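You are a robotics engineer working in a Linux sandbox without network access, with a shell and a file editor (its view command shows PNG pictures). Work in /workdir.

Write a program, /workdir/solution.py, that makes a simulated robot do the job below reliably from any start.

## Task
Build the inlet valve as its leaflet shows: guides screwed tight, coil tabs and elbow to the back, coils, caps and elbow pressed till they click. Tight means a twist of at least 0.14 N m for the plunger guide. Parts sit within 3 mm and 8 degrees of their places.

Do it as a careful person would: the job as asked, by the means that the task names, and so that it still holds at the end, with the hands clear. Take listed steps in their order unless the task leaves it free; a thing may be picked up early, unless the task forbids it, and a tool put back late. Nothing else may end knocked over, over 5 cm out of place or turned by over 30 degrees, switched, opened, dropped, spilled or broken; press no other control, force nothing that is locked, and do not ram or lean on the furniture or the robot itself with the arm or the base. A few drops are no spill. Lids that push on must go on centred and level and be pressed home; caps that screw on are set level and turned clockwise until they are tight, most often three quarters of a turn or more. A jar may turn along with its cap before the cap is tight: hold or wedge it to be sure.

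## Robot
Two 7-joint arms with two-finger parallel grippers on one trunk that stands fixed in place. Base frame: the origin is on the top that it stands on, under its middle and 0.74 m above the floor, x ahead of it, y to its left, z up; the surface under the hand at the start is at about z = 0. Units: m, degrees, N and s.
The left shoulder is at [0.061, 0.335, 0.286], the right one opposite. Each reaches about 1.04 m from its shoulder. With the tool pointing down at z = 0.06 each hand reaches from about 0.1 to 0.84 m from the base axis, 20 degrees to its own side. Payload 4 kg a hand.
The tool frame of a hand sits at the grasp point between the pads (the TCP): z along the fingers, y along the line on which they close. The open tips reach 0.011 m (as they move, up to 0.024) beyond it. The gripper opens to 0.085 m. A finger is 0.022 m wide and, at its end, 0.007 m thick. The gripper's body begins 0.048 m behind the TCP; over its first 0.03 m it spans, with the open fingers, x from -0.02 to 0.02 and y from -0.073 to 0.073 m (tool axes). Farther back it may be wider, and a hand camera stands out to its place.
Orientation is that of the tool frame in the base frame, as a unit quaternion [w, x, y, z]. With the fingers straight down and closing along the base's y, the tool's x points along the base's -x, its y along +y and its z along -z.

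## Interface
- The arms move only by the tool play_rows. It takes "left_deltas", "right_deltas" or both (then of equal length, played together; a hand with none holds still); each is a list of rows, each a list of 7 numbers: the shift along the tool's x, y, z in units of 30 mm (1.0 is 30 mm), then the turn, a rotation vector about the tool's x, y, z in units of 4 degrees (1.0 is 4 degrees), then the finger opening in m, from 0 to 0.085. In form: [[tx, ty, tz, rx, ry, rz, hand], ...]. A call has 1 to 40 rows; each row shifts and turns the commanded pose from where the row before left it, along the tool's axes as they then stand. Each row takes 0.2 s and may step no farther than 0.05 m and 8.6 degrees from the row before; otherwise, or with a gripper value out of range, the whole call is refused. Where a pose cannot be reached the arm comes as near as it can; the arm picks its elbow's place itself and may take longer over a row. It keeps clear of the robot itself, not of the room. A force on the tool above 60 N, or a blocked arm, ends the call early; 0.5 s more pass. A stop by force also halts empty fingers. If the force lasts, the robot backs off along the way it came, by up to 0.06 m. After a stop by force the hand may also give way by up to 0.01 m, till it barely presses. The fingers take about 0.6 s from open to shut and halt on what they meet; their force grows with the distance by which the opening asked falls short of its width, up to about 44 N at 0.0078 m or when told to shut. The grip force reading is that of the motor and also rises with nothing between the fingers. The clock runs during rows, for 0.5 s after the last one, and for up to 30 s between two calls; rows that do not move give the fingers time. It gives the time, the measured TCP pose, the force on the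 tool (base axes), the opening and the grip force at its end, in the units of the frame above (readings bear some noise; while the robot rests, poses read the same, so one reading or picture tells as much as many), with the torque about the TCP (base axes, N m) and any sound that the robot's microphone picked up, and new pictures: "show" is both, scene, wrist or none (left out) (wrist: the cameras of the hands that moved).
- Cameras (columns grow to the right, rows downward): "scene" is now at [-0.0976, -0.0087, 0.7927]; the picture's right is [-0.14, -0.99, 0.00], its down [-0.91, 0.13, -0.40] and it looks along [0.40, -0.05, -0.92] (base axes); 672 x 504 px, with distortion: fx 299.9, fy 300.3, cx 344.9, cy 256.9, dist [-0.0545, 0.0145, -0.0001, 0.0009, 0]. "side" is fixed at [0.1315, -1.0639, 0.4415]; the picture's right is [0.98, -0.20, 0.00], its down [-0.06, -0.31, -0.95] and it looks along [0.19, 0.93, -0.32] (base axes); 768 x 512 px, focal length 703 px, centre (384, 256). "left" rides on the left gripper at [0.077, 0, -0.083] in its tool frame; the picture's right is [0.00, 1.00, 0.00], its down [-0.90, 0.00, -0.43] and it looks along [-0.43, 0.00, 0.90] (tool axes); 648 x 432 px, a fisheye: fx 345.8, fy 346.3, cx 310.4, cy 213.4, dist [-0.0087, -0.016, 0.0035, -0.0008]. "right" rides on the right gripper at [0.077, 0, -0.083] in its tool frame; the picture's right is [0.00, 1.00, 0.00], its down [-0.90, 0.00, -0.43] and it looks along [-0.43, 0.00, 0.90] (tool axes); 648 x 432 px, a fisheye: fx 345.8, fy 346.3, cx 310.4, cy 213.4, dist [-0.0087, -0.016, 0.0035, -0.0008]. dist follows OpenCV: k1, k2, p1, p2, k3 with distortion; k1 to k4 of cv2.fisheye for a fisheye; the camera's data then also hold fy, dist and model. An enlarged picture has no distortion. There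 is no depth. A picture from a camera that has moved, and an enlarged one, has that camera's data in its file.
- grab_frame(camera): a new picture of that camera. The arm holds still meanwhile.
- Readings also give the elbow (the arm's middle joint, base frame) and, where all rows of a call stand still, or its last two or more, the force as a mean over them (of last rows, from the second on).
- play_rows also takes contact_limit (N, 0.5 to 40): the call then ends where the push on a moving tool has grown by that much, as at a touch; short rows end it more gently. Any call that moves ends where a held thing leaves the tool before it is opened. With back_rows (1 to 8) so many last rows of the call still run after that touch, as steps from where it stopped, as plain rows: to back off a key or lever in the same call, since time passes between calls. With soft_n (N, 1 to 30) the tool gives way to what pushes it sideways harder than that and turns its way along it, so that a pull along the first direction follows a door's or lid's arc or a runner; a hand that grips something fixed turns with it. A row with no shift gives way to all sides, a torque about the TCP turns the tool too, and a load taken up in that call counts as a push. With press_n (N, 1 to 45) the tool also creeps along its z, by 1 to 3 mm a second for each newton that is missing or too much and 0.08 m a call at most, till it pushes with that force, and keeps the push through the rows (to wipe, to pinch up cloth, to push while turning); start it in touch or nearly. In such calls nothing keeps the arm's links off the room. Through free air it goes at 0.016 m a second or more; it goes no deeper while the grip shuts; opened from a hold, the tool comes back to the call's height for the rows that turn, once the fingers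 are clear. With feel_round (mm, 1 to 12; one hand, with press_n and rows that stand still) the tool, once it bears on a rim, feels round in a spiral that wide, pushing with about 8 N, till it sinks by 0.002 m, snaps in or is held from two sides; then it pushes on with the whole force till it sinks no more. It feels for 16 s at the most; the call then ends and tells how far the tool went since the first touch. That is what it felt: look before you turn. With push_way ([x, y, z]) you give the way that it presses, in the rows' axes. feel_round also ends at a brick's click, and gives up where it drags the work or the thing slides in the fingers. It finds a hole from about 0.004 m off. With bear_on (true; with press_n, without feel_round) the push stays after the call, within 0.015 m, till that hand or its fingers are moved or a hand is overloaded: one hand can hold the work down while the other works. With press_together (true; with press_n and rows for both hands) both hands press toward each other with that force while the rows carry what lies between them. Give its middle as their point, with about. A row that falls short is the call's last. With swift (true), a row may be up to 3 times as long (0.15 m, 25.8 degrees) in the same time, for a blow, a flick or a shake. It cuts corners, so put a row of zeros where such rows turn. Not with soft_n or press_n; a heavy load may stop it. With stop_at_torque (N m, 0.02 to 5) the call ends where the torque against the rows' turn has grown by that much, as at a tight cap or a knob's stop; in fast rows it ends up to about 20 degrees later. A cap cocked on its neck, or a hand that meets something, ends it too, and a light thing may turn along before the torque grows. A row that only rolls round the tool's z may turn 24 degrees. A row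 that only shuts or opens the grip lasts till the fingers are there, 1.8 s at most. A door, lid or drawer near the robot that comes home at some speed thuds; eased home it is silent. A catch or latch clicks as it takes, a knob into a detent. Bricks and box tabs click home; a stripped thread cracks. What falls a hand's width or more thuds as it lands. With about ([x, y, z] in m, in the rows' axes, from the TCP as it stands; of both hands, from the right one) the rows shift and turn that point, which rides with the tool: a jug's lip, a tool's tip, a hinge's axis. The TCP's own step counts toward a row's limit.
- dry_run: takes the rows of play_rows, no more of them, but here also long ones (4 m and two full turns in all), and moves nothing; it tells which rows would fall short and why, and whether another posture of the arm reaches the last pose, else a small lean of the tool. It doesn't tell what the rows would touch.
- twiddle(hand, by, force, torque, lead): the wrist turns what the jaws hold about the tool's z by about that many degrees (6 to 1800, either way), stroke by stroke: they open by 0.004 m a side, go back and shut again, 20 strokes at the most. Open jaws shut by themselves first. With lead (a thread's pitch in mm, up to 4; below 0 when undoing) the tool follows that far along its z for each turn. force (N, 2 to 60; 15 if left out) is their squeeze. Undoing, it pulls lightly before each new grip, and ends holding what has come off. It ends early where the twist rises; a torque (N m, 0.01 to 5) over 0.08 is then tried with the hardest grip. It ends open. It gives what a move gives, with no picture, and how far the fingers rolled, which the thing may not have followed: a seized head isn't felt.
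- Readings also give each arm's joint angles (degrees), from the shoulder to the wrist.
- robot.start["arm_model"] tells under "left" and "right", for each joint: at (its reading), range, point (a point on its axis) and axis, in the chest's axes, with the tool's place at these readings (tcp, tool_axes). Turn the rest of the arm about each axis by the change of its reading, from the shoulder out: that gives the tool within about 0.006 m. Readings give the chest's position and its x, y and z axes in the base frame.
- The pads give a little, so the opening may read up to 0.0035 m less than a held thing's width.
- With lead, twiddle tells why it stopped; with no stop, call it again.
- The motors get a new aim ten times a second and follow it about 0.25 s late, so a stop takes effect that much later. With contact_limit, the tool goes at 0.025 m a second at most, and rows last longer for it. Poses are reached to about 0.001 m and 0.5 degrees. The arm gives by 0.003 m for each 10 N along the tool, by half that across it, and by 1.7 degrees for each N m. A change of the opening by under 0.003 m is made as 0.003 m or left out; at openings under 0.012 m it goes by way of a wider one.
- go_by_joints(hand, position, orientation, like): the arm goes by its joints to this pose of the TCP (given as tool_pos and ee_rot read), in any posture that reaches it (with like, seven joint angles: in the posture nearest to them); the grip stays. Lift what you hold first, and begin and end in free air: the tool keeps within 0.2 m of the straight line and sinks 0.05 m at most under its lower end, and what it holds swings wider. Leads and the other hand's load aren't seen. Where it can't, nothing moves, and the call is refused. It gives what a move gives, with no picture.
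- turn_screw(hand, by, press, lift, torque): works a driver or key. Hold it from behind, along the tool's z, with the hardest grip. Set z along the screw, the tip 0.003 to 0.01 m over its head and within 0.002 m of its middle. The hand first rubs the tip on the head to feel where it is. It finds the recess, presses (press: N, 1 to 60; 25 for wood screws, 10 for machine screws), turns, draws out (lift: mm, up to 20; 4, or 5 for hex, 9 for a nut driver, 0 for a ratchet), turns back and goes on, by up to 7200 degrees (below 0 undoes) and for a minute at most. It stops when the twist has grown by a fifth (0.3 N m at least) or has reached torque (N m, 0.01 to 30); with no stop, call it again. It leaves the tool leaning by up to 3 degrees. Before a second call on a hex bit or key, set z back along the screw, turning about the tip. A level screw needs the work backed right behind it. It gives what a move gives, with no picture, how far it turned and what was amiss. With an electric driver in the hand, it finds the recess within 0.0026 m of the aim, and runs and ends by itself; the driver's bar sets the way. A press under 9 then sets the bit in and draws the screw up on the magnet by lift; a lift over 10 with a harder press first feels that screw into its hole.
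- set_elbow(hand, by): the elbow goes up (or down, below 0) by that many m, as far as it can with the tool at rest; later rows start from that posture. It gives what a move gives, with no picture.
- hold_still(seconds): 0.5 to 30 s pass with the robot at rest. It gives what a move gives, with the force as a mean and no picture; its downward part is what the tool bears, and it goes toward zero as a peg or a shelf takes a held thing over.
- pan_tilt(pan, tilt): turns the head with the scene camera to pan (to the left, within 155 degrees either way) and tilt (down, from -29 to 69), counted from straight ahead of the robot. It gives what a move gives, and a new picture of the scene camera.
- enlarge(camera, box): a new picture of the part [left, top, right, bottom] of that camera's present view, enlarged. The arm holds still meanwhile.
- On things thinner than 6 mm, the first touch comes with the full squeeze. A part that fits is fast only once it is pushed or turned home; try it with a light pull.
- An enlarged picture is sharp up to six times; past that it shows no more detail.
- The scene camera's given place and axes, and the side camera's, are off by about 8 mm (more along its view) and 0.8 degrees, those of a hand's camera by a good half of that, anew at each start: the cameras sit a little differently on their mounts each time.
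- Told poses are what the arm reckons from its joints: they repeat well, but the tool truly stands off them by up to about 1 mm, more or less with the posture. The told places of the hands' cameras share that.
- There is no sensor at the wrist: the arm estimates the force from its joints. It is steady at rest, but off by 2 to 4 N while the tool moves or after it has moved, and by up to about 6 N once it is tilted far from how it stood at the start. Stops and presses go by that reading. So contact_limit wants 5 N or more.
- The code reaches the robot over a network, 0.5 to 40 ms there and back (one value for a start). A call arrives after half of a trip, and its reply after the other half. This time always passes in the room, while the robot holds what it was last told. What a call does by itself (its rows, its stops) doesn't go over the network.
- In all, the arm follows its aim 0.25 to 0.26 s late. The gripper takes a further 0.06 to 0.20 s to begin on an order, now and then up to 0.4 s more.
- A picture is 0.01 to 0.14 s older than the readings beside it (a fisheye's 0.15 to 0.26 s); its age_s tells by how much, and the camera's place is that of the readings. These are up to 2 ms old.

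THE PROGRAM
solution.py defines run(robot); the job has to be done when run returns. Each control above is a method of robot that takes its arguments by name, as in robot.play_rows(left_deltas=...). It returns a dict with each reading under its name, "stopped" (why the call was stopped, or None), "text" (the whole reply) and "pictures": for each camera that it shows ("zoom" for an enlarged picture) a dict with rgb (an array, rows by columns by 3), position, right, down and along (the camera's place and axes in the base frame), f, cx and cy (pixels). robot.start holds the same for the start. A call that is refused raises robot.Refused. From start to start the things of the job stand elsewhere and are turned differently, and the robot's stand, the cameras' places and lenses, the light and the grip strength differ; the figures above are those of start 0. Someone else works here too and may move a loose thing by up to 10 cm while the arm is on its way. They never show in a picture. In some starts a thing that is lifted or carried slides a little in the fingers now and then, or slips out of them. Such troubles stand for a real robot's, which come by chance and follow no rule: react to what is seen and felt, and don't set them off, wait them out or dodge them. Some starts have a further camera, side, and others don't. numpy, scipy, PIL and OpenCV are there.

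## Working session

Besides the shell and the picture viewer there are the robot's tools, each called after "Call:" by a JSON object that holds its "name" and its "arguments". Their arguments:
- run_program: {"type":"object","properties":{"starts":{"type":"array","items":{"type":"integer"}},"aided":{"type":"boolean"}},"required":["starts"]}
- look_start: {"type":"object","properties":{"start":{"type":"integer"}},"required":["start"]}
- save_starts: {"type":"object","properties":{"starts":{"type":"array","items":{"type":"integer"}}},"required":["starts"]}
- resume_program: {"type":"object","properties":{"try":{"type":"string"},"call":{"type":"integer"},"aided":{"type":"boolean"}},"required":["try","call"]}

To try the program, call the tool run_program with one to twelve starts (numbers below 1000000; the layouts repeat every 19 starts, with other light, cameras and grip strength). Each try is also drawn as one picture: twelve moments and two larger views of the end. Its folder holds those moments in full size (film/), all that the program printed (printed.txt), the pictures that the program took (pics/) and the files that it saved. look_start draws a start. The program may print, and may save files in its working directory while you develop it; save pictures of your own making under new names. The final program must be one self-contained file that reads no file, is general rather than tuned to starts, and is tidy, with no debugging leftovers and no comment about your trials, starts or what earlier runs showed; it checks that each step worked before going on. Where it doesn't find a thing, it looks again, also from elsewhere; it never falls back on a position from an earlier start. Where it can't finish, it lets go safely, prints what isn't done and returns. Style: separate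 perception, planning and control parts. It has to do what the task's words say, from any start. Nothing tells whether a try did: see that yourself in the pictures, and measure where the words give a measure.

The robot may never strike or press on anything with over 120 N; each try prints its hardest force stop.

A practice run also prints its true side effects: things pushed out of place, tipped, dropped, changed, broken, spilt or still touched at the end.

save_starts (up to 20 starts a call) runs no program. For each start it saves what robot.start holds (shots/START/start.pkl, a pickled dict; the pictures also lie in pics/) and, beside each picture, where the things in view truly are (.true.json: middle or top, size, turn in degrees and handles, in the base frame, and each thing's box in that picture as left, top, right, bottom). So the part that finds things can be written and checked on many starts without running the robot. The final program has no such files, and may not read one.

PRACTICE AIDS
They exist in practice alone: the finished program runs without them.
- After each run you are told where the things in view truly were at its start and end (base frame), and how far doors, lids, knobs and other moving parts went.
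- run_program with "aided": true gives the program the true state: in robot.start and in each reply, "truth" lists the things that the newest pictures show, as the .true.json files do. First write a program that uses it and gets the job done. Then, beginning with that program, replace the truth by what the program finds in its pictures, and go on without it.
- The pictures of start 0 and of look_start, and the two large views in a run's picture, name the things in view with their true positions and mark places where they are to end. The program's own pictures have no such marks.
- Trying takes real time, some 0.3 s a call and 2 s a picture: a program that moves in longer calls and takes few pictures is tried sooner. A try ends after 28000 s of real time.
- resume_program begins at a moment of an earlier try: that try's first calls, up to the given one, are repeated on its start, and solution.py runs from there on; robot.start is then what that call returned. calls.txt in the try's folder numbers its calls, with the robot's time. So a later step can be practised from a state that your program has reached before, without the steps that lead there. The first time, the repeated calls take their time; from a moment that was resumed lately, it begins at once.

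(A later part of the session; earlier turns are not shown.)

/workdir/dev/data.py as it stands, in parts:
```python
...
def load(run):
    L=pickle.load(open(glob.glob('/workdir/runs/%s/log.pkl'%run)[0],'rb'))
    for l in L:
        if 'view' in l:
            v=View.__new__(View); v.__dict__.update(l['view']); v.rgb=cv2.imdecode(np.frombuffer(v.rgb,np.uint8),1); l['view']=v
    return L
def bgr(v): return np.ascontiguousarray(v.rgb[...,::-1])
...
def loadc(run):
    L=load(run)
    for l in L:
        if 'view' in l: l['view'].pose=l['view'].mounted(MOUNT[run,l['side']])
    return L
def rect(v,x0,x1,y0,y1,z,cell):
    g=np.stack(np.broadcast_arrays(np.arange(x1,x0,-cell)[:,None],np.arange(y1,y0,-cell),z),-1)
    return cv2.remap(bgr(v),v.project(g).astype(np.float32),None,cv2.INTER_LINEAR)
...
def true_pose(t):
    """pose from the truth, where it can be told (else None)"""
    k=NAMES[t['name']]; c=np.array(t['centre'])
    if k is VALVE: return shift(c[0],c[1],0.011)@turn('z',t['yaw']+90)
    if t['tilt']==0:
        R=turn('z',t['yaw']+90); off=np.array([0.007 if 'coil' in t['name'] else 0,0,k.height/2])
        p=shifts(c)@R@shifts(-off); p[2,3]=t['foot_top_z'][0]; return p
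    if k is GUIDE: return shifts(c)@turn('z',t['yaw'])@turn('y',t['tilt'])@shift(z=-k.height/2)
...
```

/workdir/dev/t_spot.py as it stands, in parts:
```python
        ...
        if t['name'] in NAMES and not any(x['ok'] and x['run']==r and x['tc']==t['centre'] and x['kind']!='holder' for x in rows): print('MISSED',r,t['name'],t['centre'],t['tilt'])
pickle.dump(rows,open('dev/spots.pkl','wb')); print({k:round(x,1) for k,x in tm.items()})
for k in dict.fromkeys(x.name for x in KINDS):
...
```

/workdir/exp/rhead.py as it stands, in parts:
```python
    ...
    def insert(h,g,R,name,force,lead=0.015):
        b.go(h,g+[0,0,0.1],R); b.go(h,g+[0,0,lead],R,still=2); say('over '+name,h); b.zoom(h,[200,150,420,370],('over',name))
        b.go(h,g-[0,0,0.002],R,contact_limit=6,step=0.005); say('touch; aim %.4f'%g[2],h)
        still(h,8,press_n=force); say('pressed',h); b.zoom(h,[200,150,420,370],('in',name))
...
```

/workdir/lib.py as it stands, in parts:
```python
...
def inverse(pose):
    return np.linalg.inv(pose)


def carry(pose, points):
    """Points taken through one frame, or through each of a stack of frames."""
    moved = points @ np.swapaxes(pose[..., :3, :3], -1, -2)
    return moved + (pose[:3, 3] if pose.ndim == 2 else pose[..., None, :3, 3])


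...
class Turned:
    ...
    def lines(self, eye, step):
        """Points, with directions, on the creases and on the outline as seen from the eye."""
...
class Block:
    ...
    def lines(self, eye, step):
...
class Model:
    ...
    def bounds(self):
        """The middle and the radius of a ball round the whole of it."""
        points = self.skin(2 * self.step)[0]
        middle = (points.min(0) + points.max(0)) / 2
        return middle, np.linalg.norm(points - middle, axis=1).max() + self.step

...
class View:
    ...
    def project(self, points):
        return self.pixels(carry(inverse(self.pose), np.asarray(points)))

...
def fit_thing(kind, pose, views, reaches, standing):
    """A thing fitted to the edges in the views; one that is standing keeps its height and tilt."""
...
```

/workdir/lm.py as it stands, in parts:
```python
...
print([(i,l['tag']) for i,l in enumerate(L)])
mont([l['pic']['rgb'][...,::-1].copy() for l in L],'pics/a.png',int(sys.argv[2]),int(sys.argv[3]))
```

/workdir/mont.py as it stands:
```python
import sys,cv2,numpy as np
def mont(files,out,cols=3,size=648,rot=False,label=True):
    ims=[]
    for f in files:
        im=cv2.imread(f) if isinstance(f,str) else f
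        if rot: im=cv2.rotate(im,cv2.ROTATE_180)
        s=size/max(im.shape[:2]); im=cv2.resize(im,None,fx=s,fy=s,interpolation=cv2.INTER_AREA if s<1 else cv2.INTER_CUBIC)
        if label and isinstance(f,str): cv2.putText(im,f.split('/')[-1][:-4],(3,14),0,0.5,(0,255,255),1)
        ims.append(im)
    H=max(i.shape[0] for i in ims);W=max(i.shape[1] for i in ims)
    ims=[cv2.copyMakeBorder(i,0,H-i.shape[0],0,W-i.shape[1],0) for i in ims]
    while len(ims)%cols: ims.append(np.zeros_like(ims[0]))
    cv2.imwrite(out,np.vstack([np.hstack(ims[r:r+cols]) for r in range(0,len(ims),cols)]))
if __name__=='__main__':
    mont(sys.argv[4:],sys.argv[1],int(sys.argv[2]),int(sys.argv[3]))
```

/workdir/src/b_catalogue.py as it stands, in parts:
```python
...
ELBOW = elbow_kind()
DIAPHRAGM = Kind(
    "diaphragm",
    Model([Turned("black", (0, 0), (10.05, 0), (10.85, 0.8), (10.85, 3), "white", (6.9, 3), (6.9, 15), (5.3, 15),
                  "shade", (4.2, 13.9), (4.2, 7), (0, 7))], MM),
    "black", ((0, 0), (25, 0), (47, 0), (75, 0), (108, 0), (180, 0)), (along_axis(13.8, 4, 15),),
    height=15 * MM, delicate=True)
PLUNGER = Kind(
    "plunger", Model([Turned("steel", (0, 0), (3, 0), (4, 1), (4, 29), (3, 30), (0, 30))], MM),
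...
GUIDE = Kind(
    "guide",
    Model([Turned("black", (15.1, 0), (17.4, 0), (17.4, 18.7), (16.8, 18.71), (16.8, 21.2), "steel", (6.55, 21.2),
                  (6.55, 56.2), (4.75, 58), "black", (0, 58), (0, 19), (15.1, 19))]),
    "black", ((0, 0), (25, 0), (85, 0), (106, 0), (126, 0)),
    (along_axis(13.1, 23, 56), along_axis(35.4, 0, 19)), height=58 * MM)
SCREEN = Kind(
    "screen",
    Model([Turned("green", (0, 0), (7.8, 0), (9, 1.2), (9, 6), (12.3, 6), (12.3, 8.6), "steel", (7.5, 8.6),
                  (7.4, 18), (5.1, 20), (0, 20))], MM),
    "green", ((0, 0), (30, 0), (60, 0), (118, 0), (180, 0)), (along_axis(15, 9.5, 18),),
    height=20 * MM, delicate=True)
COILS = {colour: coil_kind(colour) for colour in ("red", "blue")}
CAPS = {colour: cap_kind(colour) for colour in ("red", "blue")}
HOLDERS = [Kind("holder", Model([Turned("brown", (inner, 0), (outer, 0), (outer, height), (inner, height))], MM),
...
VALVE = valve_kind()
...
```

```bash
cd /workdir; cat > dev/show_spots.py <<'E'
import sys; sys.path.insert(0,'dev')
from data import *
KINDS=[VALVE,ELBOW,*COILS.values(),*CAPS.values(),SCREEN,*HOLDERS,GUIDE,DIAPHRAGM,PLUNGER]
R=[x for x in pickle.load(open('dev/spots.pkl','rb')) if eval(sys.argv[1])]
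R.sort(key=lambda x:eval(sys.argv[2])); ims=[]; C={}
for x in R[:int(sys.argv[3]) if len(sys.argv)>3 else 40]:
    if x['run'] not in C: C[x['run']]=[l['view'] for l in loadc(x['run']) if l['tag']=='tile']
    v=C[x['run']][x['tile']]; k=KINDS[x['K']]; h=int(max(k.model.bounds[1]*2600,45)); c=x['px'].astype(int)+h; s=2
    im=cv2.resize(bgr(v),None,fx=s,fy=s); raw=im.copy(); p,_=k.model.lines(carry(inverse(x['pose']),v.eye))
    for a,b in ((v.project(carry(x['pose'],p))+.5)*s).astype(int): cv2.circle(im,(a,b),0,(0,255,255))
    im=cv2.copyMakeBorder(im,h*s,h*s,h*s,h*s,0)[max(0,c[1]-h)*s:(c[1]+h)*s,max(0,c[0]-h)*s:(c[0]+h)*s]; im=cv2.resize(im,(190,190))
    cv2.putText(im,'%s %s/%d %d'%(x['kind'][:5],x['run'][9:],x['tile'],x['tilt']),(2,12),0,.45,(0,255,0) if x['ok'] else (80,80,255),1); cv2.putText(im,'%.2f %.2f %d'%(x['sup'],x['share'],x['score']),(2,184),0,.45,(255,255,255),1); ims.append(im)
mont(ims,'pics/a.png',10,190)
E
python3 dev/show_spots.py "x['kind'] in('plunger','guide') or not x['ok']" "-x['sup']" 50; python3 -m cProfile -s tottime dev/t_spot.py 018_start9 | grep -A16 tottime
```

```text
   ncalls  tottime  percall  cumtime  percall filename:lineno(function)
   763693   20.534    0.000   20.534    0.000 {method 'reduce' of 'numpy.ufunc' objects}
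      680    6.050    0.009   36.569    0.054 lib.py:818(guesses)
   162353    3.475    0.000   13.050    0.000 lib.py:206(distance)
    54591    2.825    0.000    2.825    0.000 {method 'take' of 'numpy.ndarray' objects}
     5345    2.785    0.001   20.520    0.004 lib.py:258(hides)
   110380    1.802    0.000    2.992    0.000 lib.py:153(distance)
   298162    1.535    0.000    1.908    0.000 lib.py:79(carry)
    53746    1.369    0.000   14.544    0.000 lib.py:794(stencil)
   312582    1.211    0.000    4.575    0.000 _linalg.py:2623(norm)
   115367    1.098    0.000    1.098    0.000 lib.py:512(pixels)
   160401    0.879    0.000    1.737    0.000 lib.py:42(turns)
   115523    0.556    0.000    1.216    0.000 _linalg.py:557(inv)
    64702    0.520    0.000    0.575    0.000 lib.py:789(places)
   311606    0.446    0.000    0.616    0.000 _twodim_base_impl.py:176(eye)
   131662    0.441    0.000    1.395    0.000 lib.py:19(unit)
   314737    0.415    0.000    0.915    0.000 _shape_base_impl.py:1211(tile)
```

View /workdir/pics/a.png

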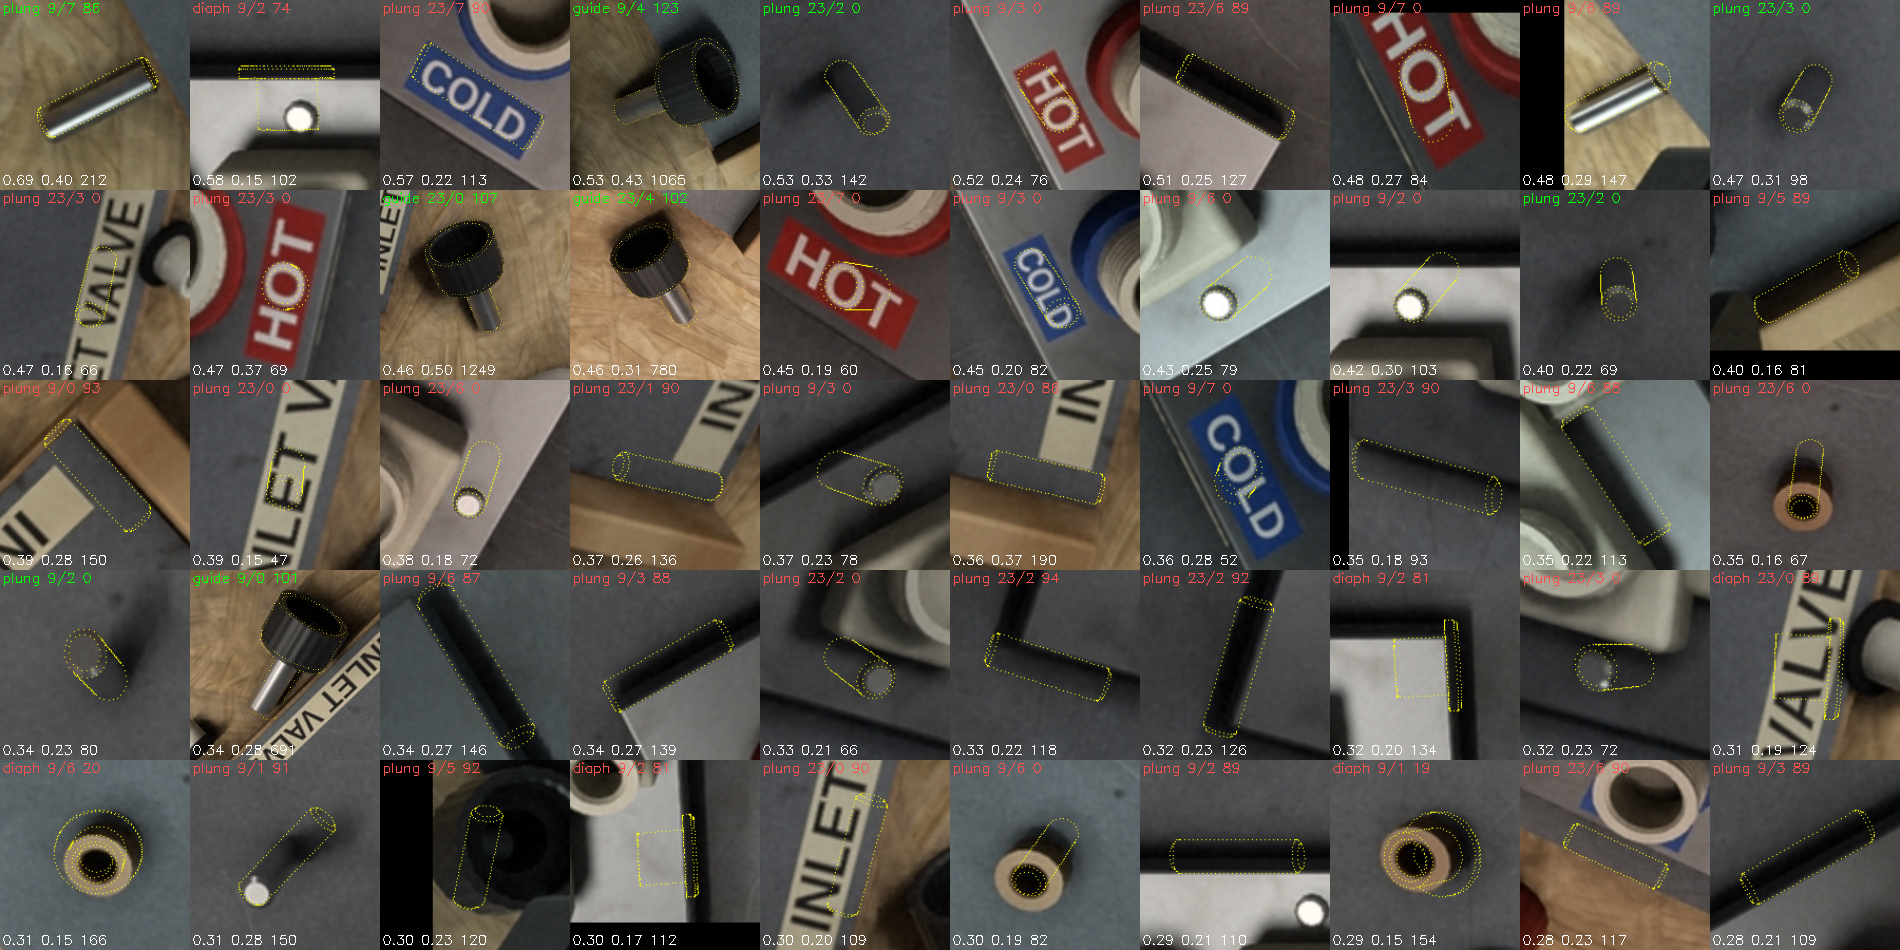

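```bash
cd /workdir; python3 - <<'E'
import sys; sys.path.insert(0,'dev')
from data import *
ims=[]
for r,i in (('018_start9',0),('019_start23',3)):
    L=loadc(r); v=[l['view'] for l in L if l['tag']=='valve'][i]; P=true_pose([t for t in L[0]['truth'] if t['name']=='valve body'][0])
    P=fit_thing(VALVE,P,[v],(4,2,1),True).pose
    v.pose=inverse(P)@v.pose
    im=rect(v,-.08,.08,-.08,.08,0.014,0.0002)
    for k in range(0,800,50):
        for j in range(0,800,50): cv2.circle(im,(k,j),1,(0,255,255),-1)
    ims.append(im)
mont(ims,'pics/a.png',2,800)
E
```

```text
(no output)
```

View /workdir/pics/a.png

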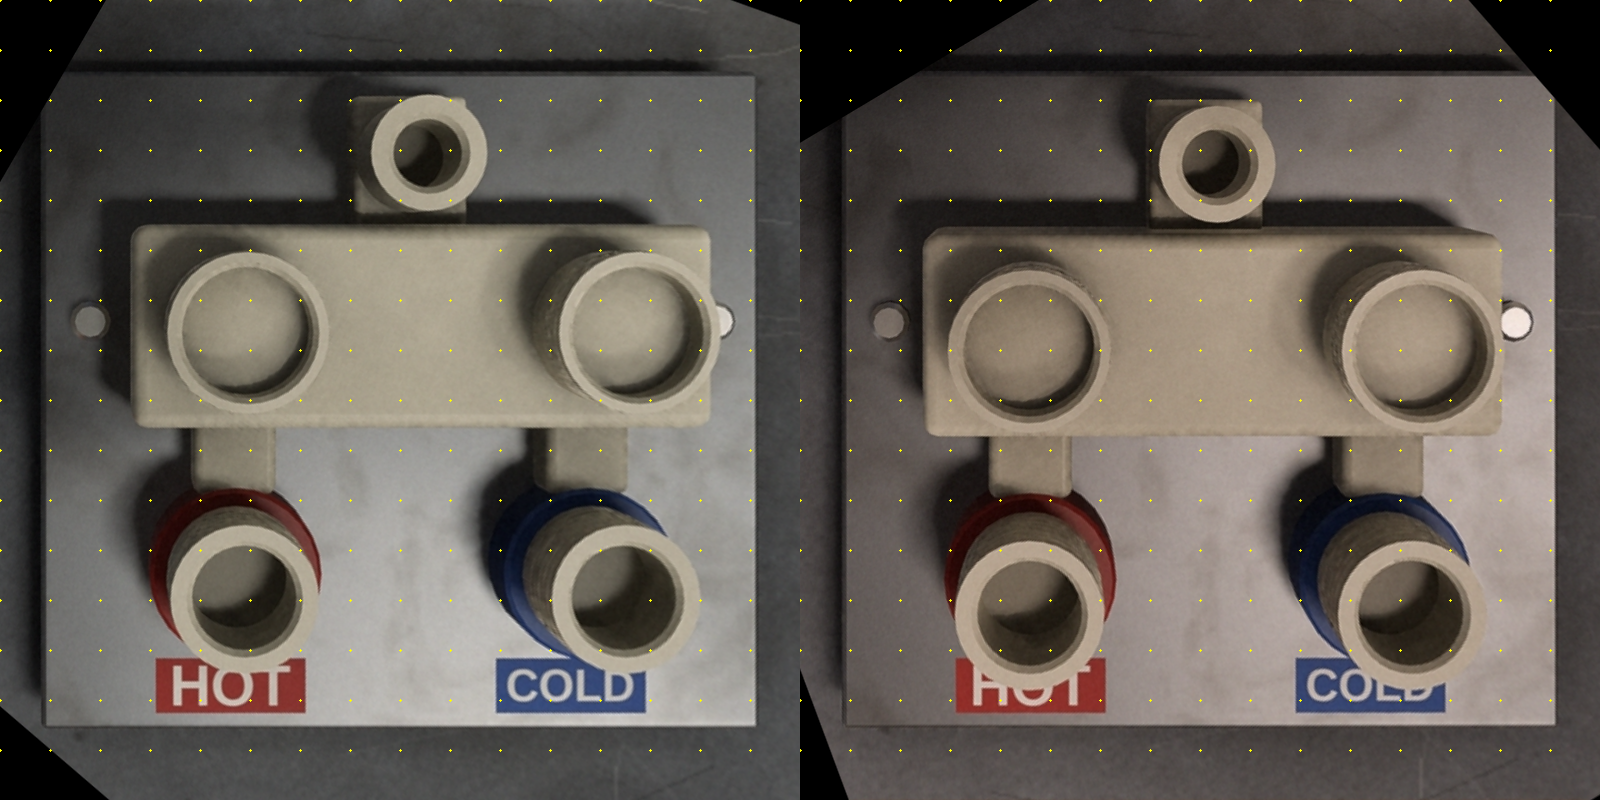

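```bash
cd /workdir && ls && wc -l src/*.py dev/*.py
```

```text
build.sh
dev
exp
lib.py
lm.py
mont.py
pics
pr.sh
runs
shots
solution.py
src
start0
   10 src/0_head.py
  281 src/a_geometry.py
  187 src/b_catalogue.py
  139 src/c_views.py
   78 src/d_bench.py
   20 src/d_finding.py
  202 src/d_spotting.py
   67 src/e_kinematics.py
   85 src/f_planning.py
  105 src/g_control.py
   33 dev/collect.py
   36 dev/data.py
   11 dev/rec.py
   13 dev/show_spots.py
    8 dev/t_board.py
   17 dev/t_cal.py
   32 dev/t_col.py
   25 dev/t_spot.py
 1349 total
```

```bash
cd /workdir && cat src/0_head.py src/a_geometry.py src/b_catalogue.py
```

```text
import dataclasses
import functools
import itertools

import cv2
import numpy as np
from scipy import ndimage
from scipy.spatial.transform import Rotation


# ======================================================================================
# Geometry: rigid frames (4 x 4 matrices, metres) and the solids that models are made of
# ======================================================================================

MM = 0.001
UP = np.array([0.0, 0.0, 1.0])


def unit(v):
    v = np.asarray(v, float)
    return v / np.maximum(np.linalg.norm(v, axis=-1, keepdims=True), 1e-12)


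def frame(rotation=None, position=(0.0, 0.0, 0.0)):
    result = np.eye(4)
    if rotation is not None:
        result[:3, :3] = rotation
    result[:3, 3] = position
    return result


def shift(x=0.0, y=0.0, z=0.0):
    return frame(None, (x, y, z))


def turn(axis, degrees):
    """A turn about 'x', 'y', 'z' or a vector."""
    axis = np.eye(3)["xyz".index(axis)] if isinstance(axis, str) else unit(axis)
    return frame(Rotation.from_rotvec(axis * np.radians(degrees)).as_matrix())


def turns(axis, degrees):
    """A stack of frames, turned about 'x', 'y' or 'z' by each of the angles."""
    angles = np.radians(np.asarray(degrees, float))
    first, second = ("xyz".index(axis) + 1) % 3, ("xyz".index(axis) + 2) % 3
    result = np.tile(np.eye(4), angles.shape + (1, 1))
    result[..., first, first] = result[..., second, second] = np.cos(angles)
    result[..., second, first], result[..., first, second] = np.sin(angles), -np.sin(angles)
    return result


def shifts(vectors):
    """A stack of frames, shifted by each of the vectors."""
    result = np.tile(np.eye(4), np.shape(vectors)[:-1] + (1, 1))
    result[..., :3, 3] = vectors
    return result


def turn_onto(a, b):
    """The shortest turn that takes direction a to direction b."""
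    axis = np.cross(a, b)
    if np.linalg.norm(axis) < 1e-9:
        axis = np.cross(a, (0.3, 0.5, 0.8))
    return turn(axis, angle_between(a, b))


def angle_between(a, b):
    return np.degrees(np.arccos(np.clip(np.sum(unit(a) * unit(b), axis=-1), -1.0, 1.0)))


def wrapped(degrees):
    return (degrees + 180.0) % 360.0 - 180.0


def inverse(pose):
    return np.linalg.inv(pose)


def carry(pose, points):
    """Points taken through one frame, or through each of a stack of frames."""
    moved = points @ np.swapaxes(pose[..., :3, :3], -1, -2)
    return moved + (pose[:3, 3] if pose.ndim == 2 else pose[..., None, :3, 3])


def small_move(vector):
    """The frame for three shifts and a rotation vector."""
    return frame(Rotation.from_rotvec(vector[3:]).as_matrix(), vector[:3])


def move_between(a, b):
    """The shifts and the rotation vector that lead from frame a to frame b, in a's axes."""
    step = inverse(a) @ b
    return np.concatenate([step[:3, 3], Rotation.from_matrix(step[:3, :3]).as_rotvec()])


def apart(a, b):
    """The distance and the angle in degrees between two frames."""
    move = move_between(a, b)
    return np.linalg.norm(move[:3]), np.degrees(np.linalg.norm(move[3:]))


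def between(a, b, share):
    """The frame that lies a share of the straight way from a to b."""
    return a @ small_move(move_between(a, b) * share)


def ramp(value, zero, one):
    """Runs from 0 to 1 as the value goes from the one mark to the other."""
    return np.clip((value - zero) / (one - zero), 0.0, 1.0)


def spaced(low, high, step):
    """The middles of equal cells, none longer than step, between two values."""
    count = max(1, int(np.ceil(abs(high - low) / step)))
    return low + (np.arange(count) + 0.5) * (high - low) / count


class Turned:
    """A solid of revolution about the z axis of its place.

    The outline is a closed loop of (radius, height) in mm that runs outward along the bottom
    and up the outside. A word among the corners names the paint of the stretches that follow.
    """

    CELL = 0.1 * MM

    def __init__(self, *outline, place=None):
        corners, self.paints, paint = [], [], "plain"
        for item in outline:
            if isinstance(item, str):
                paint = item
            else:
                corners.append(item)
                self.paints.append(paint)
        self.corners = np.array(corners, float) * MM
        self.place = np.eye(4) if place is None else place
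        self.from_owner = inverse(self.place)
        self.floor = self.corners[:, 1].min() - 2 * MM
        loop = np.vstack([self.corners, self.corners * (-1, 1)]) - (0.0, self.floor)
        middle = int((loop[:, 0].max() + 2 * MM) / self.CELL)
        mask = np.zeros((int((loop[:, 1].max() + 2 * MM) / self.CELL), 2 * middle + 1), np.uint8)
        for half in np.split(loop, 2):
            cv2.fillPoly(mask, [np.rint(half / self.CELL + (middle, 0)).astype(np.int32)], 1)
        field = cv2.distanceTransform(1 - mask, cv2.DIST_L2, 5) - cv2.distanceTransform(mask, cv2.DIST_L2, 5)
        self.field = field[:, middle:] * self.CELL

    def stretches(self):
        for i, paint in enumerate(self.paints):
            a, b = self.corners[i], self.corners[(i + 1) % len(self.paints)]
            if max(a[0], b[0]) > 0:
                yield a, b, unit((b[1] - a[1], a[0] - b[0])), paint

    def distance(self, points):
        local = carry(self.from_owner, points)
        row = (local[..., 2] - self.floor) / self.CELL
        column = np.hypot(local[..., 0], local[..., 1]) / self.CELL
        rows, columns = self.field.shape
        near_row, near_column = np.clip(row, 0, rows - 1), np.minimum(column, columns - 1)
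        beyond = np.hypot(row - near_row, column - near_column) * self.CELL
        return self.field[(near_row + 0.5).astype(int), (near_column + 0.5).astype(int)] + beyond

    def lines(self, eye, step):
        """Points, with directions, on the creases and on the outline as seen from the eye."""
        eye = carry(self.from_owner, eye)
        points, directions = [], []
        for radius, height in self.corners[self.corners[:, 0] > 0]:
            around = spaced(0, 2 * np.pi, step / radius)
            c, s = np.cos(around), np.sin(around)
            points.append(np.stack([radius * c, radius * s, np.full_like(c, height)], 1))
            directions.append(np.stack([-s, c, 0 * c], 1))
        for a, b, normal, _ in self.stretches():
            reach = normal[0] * np.hypot(eye[0], eye[1])
            offset = normal[0] * a[0] + normal[1] * (a[1] - eye[2])
            if normal[0] < 0.1 or abs(offset) >= reach:
                continue
            along = a + spaced(0, 1, step / np.linalg.norm(b - a))[:, None] * (b - a)
            for side in (-1, 1):
                around = np.arctan2(eye[1], eye[0]) + side * np.arccos(offset / reach)
                lift = np.array([[np.cos(around), np.sin(around), 0], [0, 0, 1]])
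                points.append(along @ lift)
                directions.append(np.tile(unit((b - a) @ lift), (len(along), 1)))
        return carry(self.place, np.vstack(points)), np.vstack(directions) @ self.place[:3, :3].T

    def skin(self, step):
        """Patches of the surface: (points, normals scaled by their area, paint)."""
        for a, b, normal, paint in self.stretches():
            length = np.linalg.norm(b - a)
            shares = spaced(0, 1, step / length)
            for radius, height in a + shares[:, None] * (b - a):
                around = spaced(0, 2 * np.pi, step / radius) + height / step
                c, s, one = np.cos(around), np.sin(around), np.ones(len(around))
                area = length / len(shares) * 2 * np.pi * radius / len(around)
                points = np.stack([radius * c, radius * s, height * one], 1)
                normals = np.stack([normal[0] * c, normal[0] * s, normal[1] * one], 1)
                yield carry(self.place, points), area * normals @ self.place[:3, :3].T, paint


class Block:
    """A box between two corners (mm), with its edges rounded by a radius."""

    def __init__(self, low, high, paint="plain", rounding=0.0):
        low, high = np.array(low, float) * MM, np.array(high, float) * MM
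        self.middle, self.half = (low + high) / 2, np.abs(high - low) / 2
        self.paint, self.rounding = paint, rounding * MM

    def distance(self, points):
        out = np.abs(points - self.middle) - self.half + self.rounding
        return np.linalg.norm(np.maximum(out, 0), axis=-1) + np.minimum(out.max(-1), 0) - self.rounding

    def lines(self, eye, step):
        points, directions = [np.zeros((0, 3))], [np.zeros((0, 3))]
        core = self.half - self.rounding
        for axis, first, second in itertools.product(range(3), (-1, 1), (-1, 1)):
            direction, corner = np.eye(3)[axis], np.roll((0, first, second), axis)
            anchor = self.middle + corner * core
            bulge = unit(np.cross(direction, eye - anchor))
            bulge *= 1 if bulge @ corner > 0 else -1
            if np.any(bulge * corner < 0):
                if self.rounding > 1 * MM:
                    continue
                bulge = unit(corner)
            along = spaced(-core[axis], core[axis], step)
            points.append(anchor + self.rounding * bulge + along[:, None] * direction)
            directions.append(np.tile(direction, (len(along), 1)))
        return np.vstack(points), np.vstack(directions)

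    def lattice(self, step):
        """Points all over the surface, with its edges and corners among them."""
        ranges = [np.linspace(-1, 1, int(np.ceil(2 * h / step)) + 1) for h in self.half]
        points = np.array(list(itertools.product(*ranges)))
        return self.middle + points[np.abs(points).max(1) == 1] * self.half

    def skin(self, step):
        for axis, side in itertools.product(range(3), (-1, 1)):
            ranges = [spaced(-h, h, step) for h in self.half]
            ranges[axis] = [side * self.half[axis]]
            points = np.array(list(itertools.product(*ranges))) + self.middle
            area = 4 * np.prod(self.half) / self.half[axis] / len(points)
            yield points, np.tile(side * area * np.eye(3)[axis], (len(points), 1)), self.paint


class Model:
    """A rigid thing made of solids."""

    def __init__(self, solids, step=1.5 * MM):
        self.solids, self.step = solids, step

    def bounds(self):
        """The middle and the radius of a ball round the whole of it."""
        points = self.skin(2 * self.step)[0]
        middle = (points.min(0) + points.max(0)) / 2
        return middle, np.linalg.norm(points - middle, axis=1).max() + self.step

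    def distance(self, points):
        return np.min([solid.distance(points) for solid in self.solids], axis=0)

    def hides(self, points, eye):
        """Whether this thing stands between each point and the eye (both in its own frame)."""
        middle, radius = self.bounds
        rays = unit(eye - points)
        nearest = np.sum((middle - points) * rays, axis=1)
        depth = np.sqrt(np.maximum(radius ** 2 - np.sum((middle - points) ** 2, axis=1) + nearest ** 2, 0))
        travelled = np.maximum(nearest - depth, 0.6 * MM)
        end = np.minimum(nearest + depth, np.linalg.norm(eye - points, axis=1))
        hidden = np.zeros(len(points), bool)
        going = np.flatnonzero(travelled < end)
        for _ in range(40):
            if not len(going):
                break
            gap = self.distance(points[going] + travelled[going, None] * rays[going])
            hidden[going] = gap < -0.2 * MM
            travelled[going] += np.maximum(gap, 0.7 * MM)
            going = going[~hidden[going] & (travelled[going] < end[going])]
        return hidden

    def lines(self, eye):
        """The points of its edges that can be seen from the eye, with their directions."""
        found = [solid.lines(eye, self.step) for solid in self.solids]
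        points, directions = (np.vstack(column) for column in zip(*found))
        seen = ~self.hides(points, eye)
        return points[seen], directions[seen]

    @functools.lru_cache(maxsize=None)
    def skin(self, step):
        """Points, area-scaled normals and paints of the outer surface."""
        patches = [patch for solid in self.solids for patch in solid.skin(step)]
        points, normals = (np.vstack([patch[i] for patch in patches]) for i in (0, 1))
        paints = np.concatenate([[patch[2]] * len(patch[0]) for patch in patches])
        outside = self.distance(points + 0.4 * MM * unit(normals)) > 0.1 * MM
        return points[outside], normals[outside], paints[outside]


# ======================================================================================
# Catalogue: the shapes of the parts, the valve, the board and the hand (sizes in mm)
# ======================================================================================

@dataclasses.dataclass(eq=False)
class Hold:
    """Where the pads may pinch a part: between them lie the contact points, in its own frame."""

    width: float
    contacts: np.ndarray
    closing: tuple = None       # the line on which they close; None for any across the z axis


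def along_axis(width, low, high):
    return Hold(width * MM, np.outer(spaced(low, high, 1.0), UP) * MM)


def across_faces(width, middle, radius, closing):
    ring = [(radius * np.cos(a), radius * np.sin(a), 0) for a in spaced(0, 2 * np.pi, 0.5)]
    return Hold(width * MM, (carry(turn_onto(UP, closing), np.array(ring)) + middle) * MM, closing)


@dataclasses.dataclass(eq=False)
class Kind:
    """A sort of thing. Its own z axis points up when it sits in the valve."""

    name: str
    model: Model
    colour: str                 # the paint that gives it away in a picture
    rests: tuple = ((0, 0),)    # how it may lie: (tilt about y, after a spin about z)
    holds: tuple = ()
    round: bool = True          # whether a spin about z leaves it as it was
    height: float = 0.0
    delicate: bool = False


def coil_kind(colour):
    pins = [Block((22, y - 0.4, 20), (30, y + 0.4, 26), "steel") for y in (-4.4, 4.4)]
    body = Turned("steel", (8.3, 0), (16, 0), (16, 2), colour, (15.7, 2.01), "steel", (15.7, 30), (16, 30.01),
                  (16, 32), "shade", (6.9, 32), "steel", (6.9, 1.4))
    model = Model([body, Block((12, -8.8, 16), (22, 8.8, 29), colour, 0.7), *pins])
    rests = [(0, 0), (180, 0), *itertools.product((45, 90, 135), (-65, 65)), (45, 0), (45, 180), (90, 180)]
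    return Kind(f"{colour} coil", model, colour, tuple(rests), (along_axis(32, 0, 32),), False, 32 * MM)


def cap_kind(colour):
    model = Model([Turned(colour, (13.7, 0), (16.25, 0), (16.25, 32), (15.4, 33), (0, 33), (0, 31), (13.7, 31))])
    rests = ((0, 0), (25, 0), (90, 0), (155, 0), (180, 0))
    return Kind(f"{colour} cap", model, colour, rests, (along_axis(32.5, 0, 32),), height=33 * MM)


def elbow_kind():
    barbs = [corner for z in (14.95, 20.7, 26.45) for corner in ((5.4, z), (6.3, z + 0.01))]
    model = Model([Block((-9, -9, 12), (9, 9, 34), "yellow", 2.7),
                   Turned("yellow", (0, 0), (4.7, 0), (6, 1.3), (6, 13), (0, 13)),
                   Turned("yellow", (0, 8), (5.4, 8), *barbs, (5.4, 32.2), (0, 32.2),
                          place=shift(z=25 * MM) @ turn("y", 90))])
    holds = (across_faces(41.2, (11.6, 0, 25), 4, (1, 0, 0)), across_faces(18, (0, 0, 27), 4, (0, 1, 0)),
             across_faces(34, (0, 0, 17), 3.5, (0, 0, 1)))
    rests = ((90, 90), (90, -90), (90, 180), (180, 0), (35, 0))
    return Kind("elbow", model, "yellow", rests, holds, False, 34 * MM)


ELBOW = elbow_kind()
DIAPHRAGM = Kind(
    "diaphragm",
    Model([Turned("black", (0, 0), (10.05, 0), (10.85, 0.8), (10.85, 3), "white", (6.9, 3), (6.9, 15), (5.3, 15),
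                  "shade", (4.2, 13.9), (4.2, 7), (0, 7))], MM),
    "black", ((0, 0), (25, 0), (47, 0), (75, 0), (108, 0), (180, 0)), (along_axis(13.8, 4, 15),),
    height=15 * MM, delicate=True)
PLUNGER = Kind(
    "plunger", Model([Turned("steel", (0, 0), (3, 0), (4, 1), (4, 29), (3, 30), (0, 30))], MM),
    "steel", ((0, 0), (90, 0)), (along_axis(8, 1, 29),), height=30 * MM)
GUIDE = Kind(
    "guide",
    Model([Turned("black", (15.1, 0), (17.4, 0), (17.4, 18.7), (16.8, 18.71), (16.8, 21.2), "steel", (6.55, 21.2),
                  (6.55, 56.2), (4.75, 58), "black", (0, 58), (0, 19), (15.1, 19))]),
    "black", ((0, 0), (25, 0), (85, 0), (106, 0), (126, 0)),
    (along_axis(13.1, 23, 56), along_axis(35.4, 0, 19)), height=58 * MM)
SCREEN = Kind(
    "screen",
    Model([Turned("green", (0, 0), (7.8, 0), (9, 1.2), (9, 6), (12.3, 6), (12.3, 8.6), "steel", (7.5, 8.6),
                  (7.4, 18), (5.1, 20), (0, 20))], MM),
    "green", ((0, 0), (30, 0), (60, 0), (118, 0), (180, 0)), (along_axis(15, 9.5, 18),),
    height=20 * MM, delicate=True)
COILS = {colour: coil_kind(colour) for colour in ("red", "blue")}
CAPS = {colour: cap_kind(colour) for colour in ("red", "blue")}
HOLDERS = [Kind("holder", Model([Turned("brown", (inner, 0), (outer, 0), (outer, height), (inner, height))], MM),
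                "brown") for inner, outer, height in ((6.8, 10.8, 14), (4.7, 8.7, 8))]

LOOSE_KINDS = [ELBOW, *COILS.values(), *CAPS.values(), SCREEN, *HOLDERS, GUIDE, DIAPHRAGM, PLUNGER]

# The valve's frame: on the board under its middle, x to the back, y to the hot side.
SIDES = {"red": 34, "blue": -34}
SEAT_X, INLET_X, OUTLET_X = 16, -32, 48
PLATE_HALF, PLATE_TOP = np.array([65, 71]) * MM, 14 * MM


def valve_kind():
    def socket(x, y, foot, top, outer, inner, floor, chamfer):
        return Turned("white", (0, foot), (outer, foot), (outer, top), (inner + chamfer, top), "shade",
                      (inner, top - chamfer), (inner, floor), (0, floor), place=shift(x * MM, y * MM))

    solids = [Block((-65, -71, 0), (65, 71, 14), "steel"), Block((-3, -54, 14), (35, 54, 33), "white", 2.5),
              Block((33, -11, 14), (60, 11, 23), "white", 1.5), socket(OUTLET_X, 0, 22, 37, 10.55, 6.15, 23, 1.2)]
    for colour, y in SIDES.items():
        solids += [socket(SEAT_X, y, 32, 46, 14.1, 11.4, 40.4, 1), socket(INLET_X, y, 23, 41, 13.25, 9.25, 27, 1),
                   Turned(colour, (0, 14), (16.45, 14), (16.45, 24), (0, 24), place=shift(INLET_X * MM, y * MM)),
                   Block((-18, y - 7.8, 14), (-1, y + 7.8, 23.8), "white", 1.5)]
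    return Kind("valve", Model(solids, 2 * MM), "red", round=False)


VALVE = valve_kind()

# The board's frame: on the table under its middle. The leaflet stands behind it.
BOARD_TOP = 11 * MM
BOARD_HALF = np.array([160, 370]) * MM
BOARD = Model([Block((-160, -370, 0), (160, 370, 11)), Block((-160, 358, 0), (160, 370, 33)),
               Block((-160, -370, 0), (160, -358, 33))], 4 * MM)
ROOM = Model([Block((168, -900, 0), (600, 900, 120)), Block((215, -900, 0), (600, 900, 280)),
              Block((370, -900, 0), (600, 900, 900)), Block((-500, 690, 0), (600, 900, 900)),
              Block((-500, -900, -200), (600, 900, 0))], 0.1)

# What each arm has to keep off, in the base frame: the head's pole, both arms' feet, the other arm at rest.
OUTWARD = {"left": 1, "right": -1}
FEET = Model([Block((-50, -50, -20), (85, 50, 60), rounding=10), Block((-50, -40, 0), (40, 40, 900), rounding=30),
              *(Block((12, y - 48, -50), (108, y + 48, 340), rounding=47) for y in (-330, 330))], 0.05)
ROBOT = {side: Model([*FEET.solids, Block((0, -sign * 280, 210), (420, -sign * 580, 800), rounding=80)], 0.05)
         for side, sign in OUTWARD.items()}


@dataclasses.dataclass(eq=False)
class Step:
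    """One part of the leaflet: where the part ends in the valve, and how it gets there."""

    kind: Kind
    where: str
    home: np.ndarray
    travel: float               # how far above its home it meets what takes it
    fastening: str = None       # None, "click" or "screw"

    def __str__(self):
        return f"{self.kind.name} ({self.where})"


def leaflet():
    def on_both_sides(kinds, where, x, z, travel, fastening=None):
        return [Step(kinds[colour] if isinstance(kinds, dict) else kinds, f"{colour} {where}",
                     shift(x * MM, y * MM, z * MM), travel * MM, fastening) for colour, y in SIDES.items()]

    return [Step(ELBOW, "outlet", shift(OUTLET_X * MM, 0, 25 * MM), 12 * MM, "click"),
            *on_both_sides(DIAPHRAGM, "seat", SEAT_X, 40.4, 5.6),
            *on_both_sides(PLUNGER, "seat", SEAT_X, 47.4, 8),
            *on_both_sides(GUIDE, "seat", SEAT_X, 37.8, 40, "screw"),
            *on_both_sides(COILS, "seat", SEAT_X, 59.2, 36.6, "click"),
            *on_both_sides(SCREEN, "inlet", INLET_X, 34.3, 6.7),
            *on_both_sides(CAPS, "inlet", INLET_X, 24.2, 30, "click")]


# The hand, in its tool frame.
PAD_HALF_WIDTH = 11 * MM
FULL_OPENING = 85 * MM
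TOOL_DOWN = frame(np.diag([-1.0, 1.0, -1.0]))
CAMERA_ON_TOOL = frame(np.array([[0, -0.9026, -0.4305], [1, 0, 0], [0, -0.4305, 0.9026]]), (0.077, 0, -0.083))


def tip_reach(opening):
    """How far the finger tips lie beyond the tool's point."""
    return np.interp(opening / MM, (0, 14, 24, 36, 45, 56, 85), (23.6, 24, 23.6, 22.5, 21.5, 19.5, 11)) * MM


@functools.lru_cache(maxsize=None)
def hand_shape(opening_mm):
    """The fingers as a model, and points all over the hand and the wrist."""
    gap, tip = opening_mm / 2, tip_reach(opening_mm * MM) / MM
    fingers = [(Block((-x, side * inner, low), (x, side * outer, high)), step) for side in (-1, 1)
               for x, inner, outer, low, high, step in (
                   (11, gap, gap + 7, tip - 6, tip, 3), (11, gap, gap + 13, tip - 38, tip - 6, 5),
                   (19, max(gap - 8, 1), gap + 28, tip - 58, tip - 38, 8))]
    reach = max(gap + 28, 64)
    body = [(Block((-20, -reach, -85), (20, reach, tip - 58)), 13), (Block((-55, -18, -118), (-20, 18, -82)), 15),
            (Block((62, -15, -115), (98, 15, -81)), 12), (Block((35, -47, -163), (80, 47, -140)), 24),
            (Block((-38, -38, -220), (38, 38, -85)), 26), (Block((-48, -48, -355), (48, 48, -220)), 34)]
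    points = np.vstack([block.lattice(step * MM) for block, step in fingers + body])
    return Model([block for block, _ in fingers]), points
```

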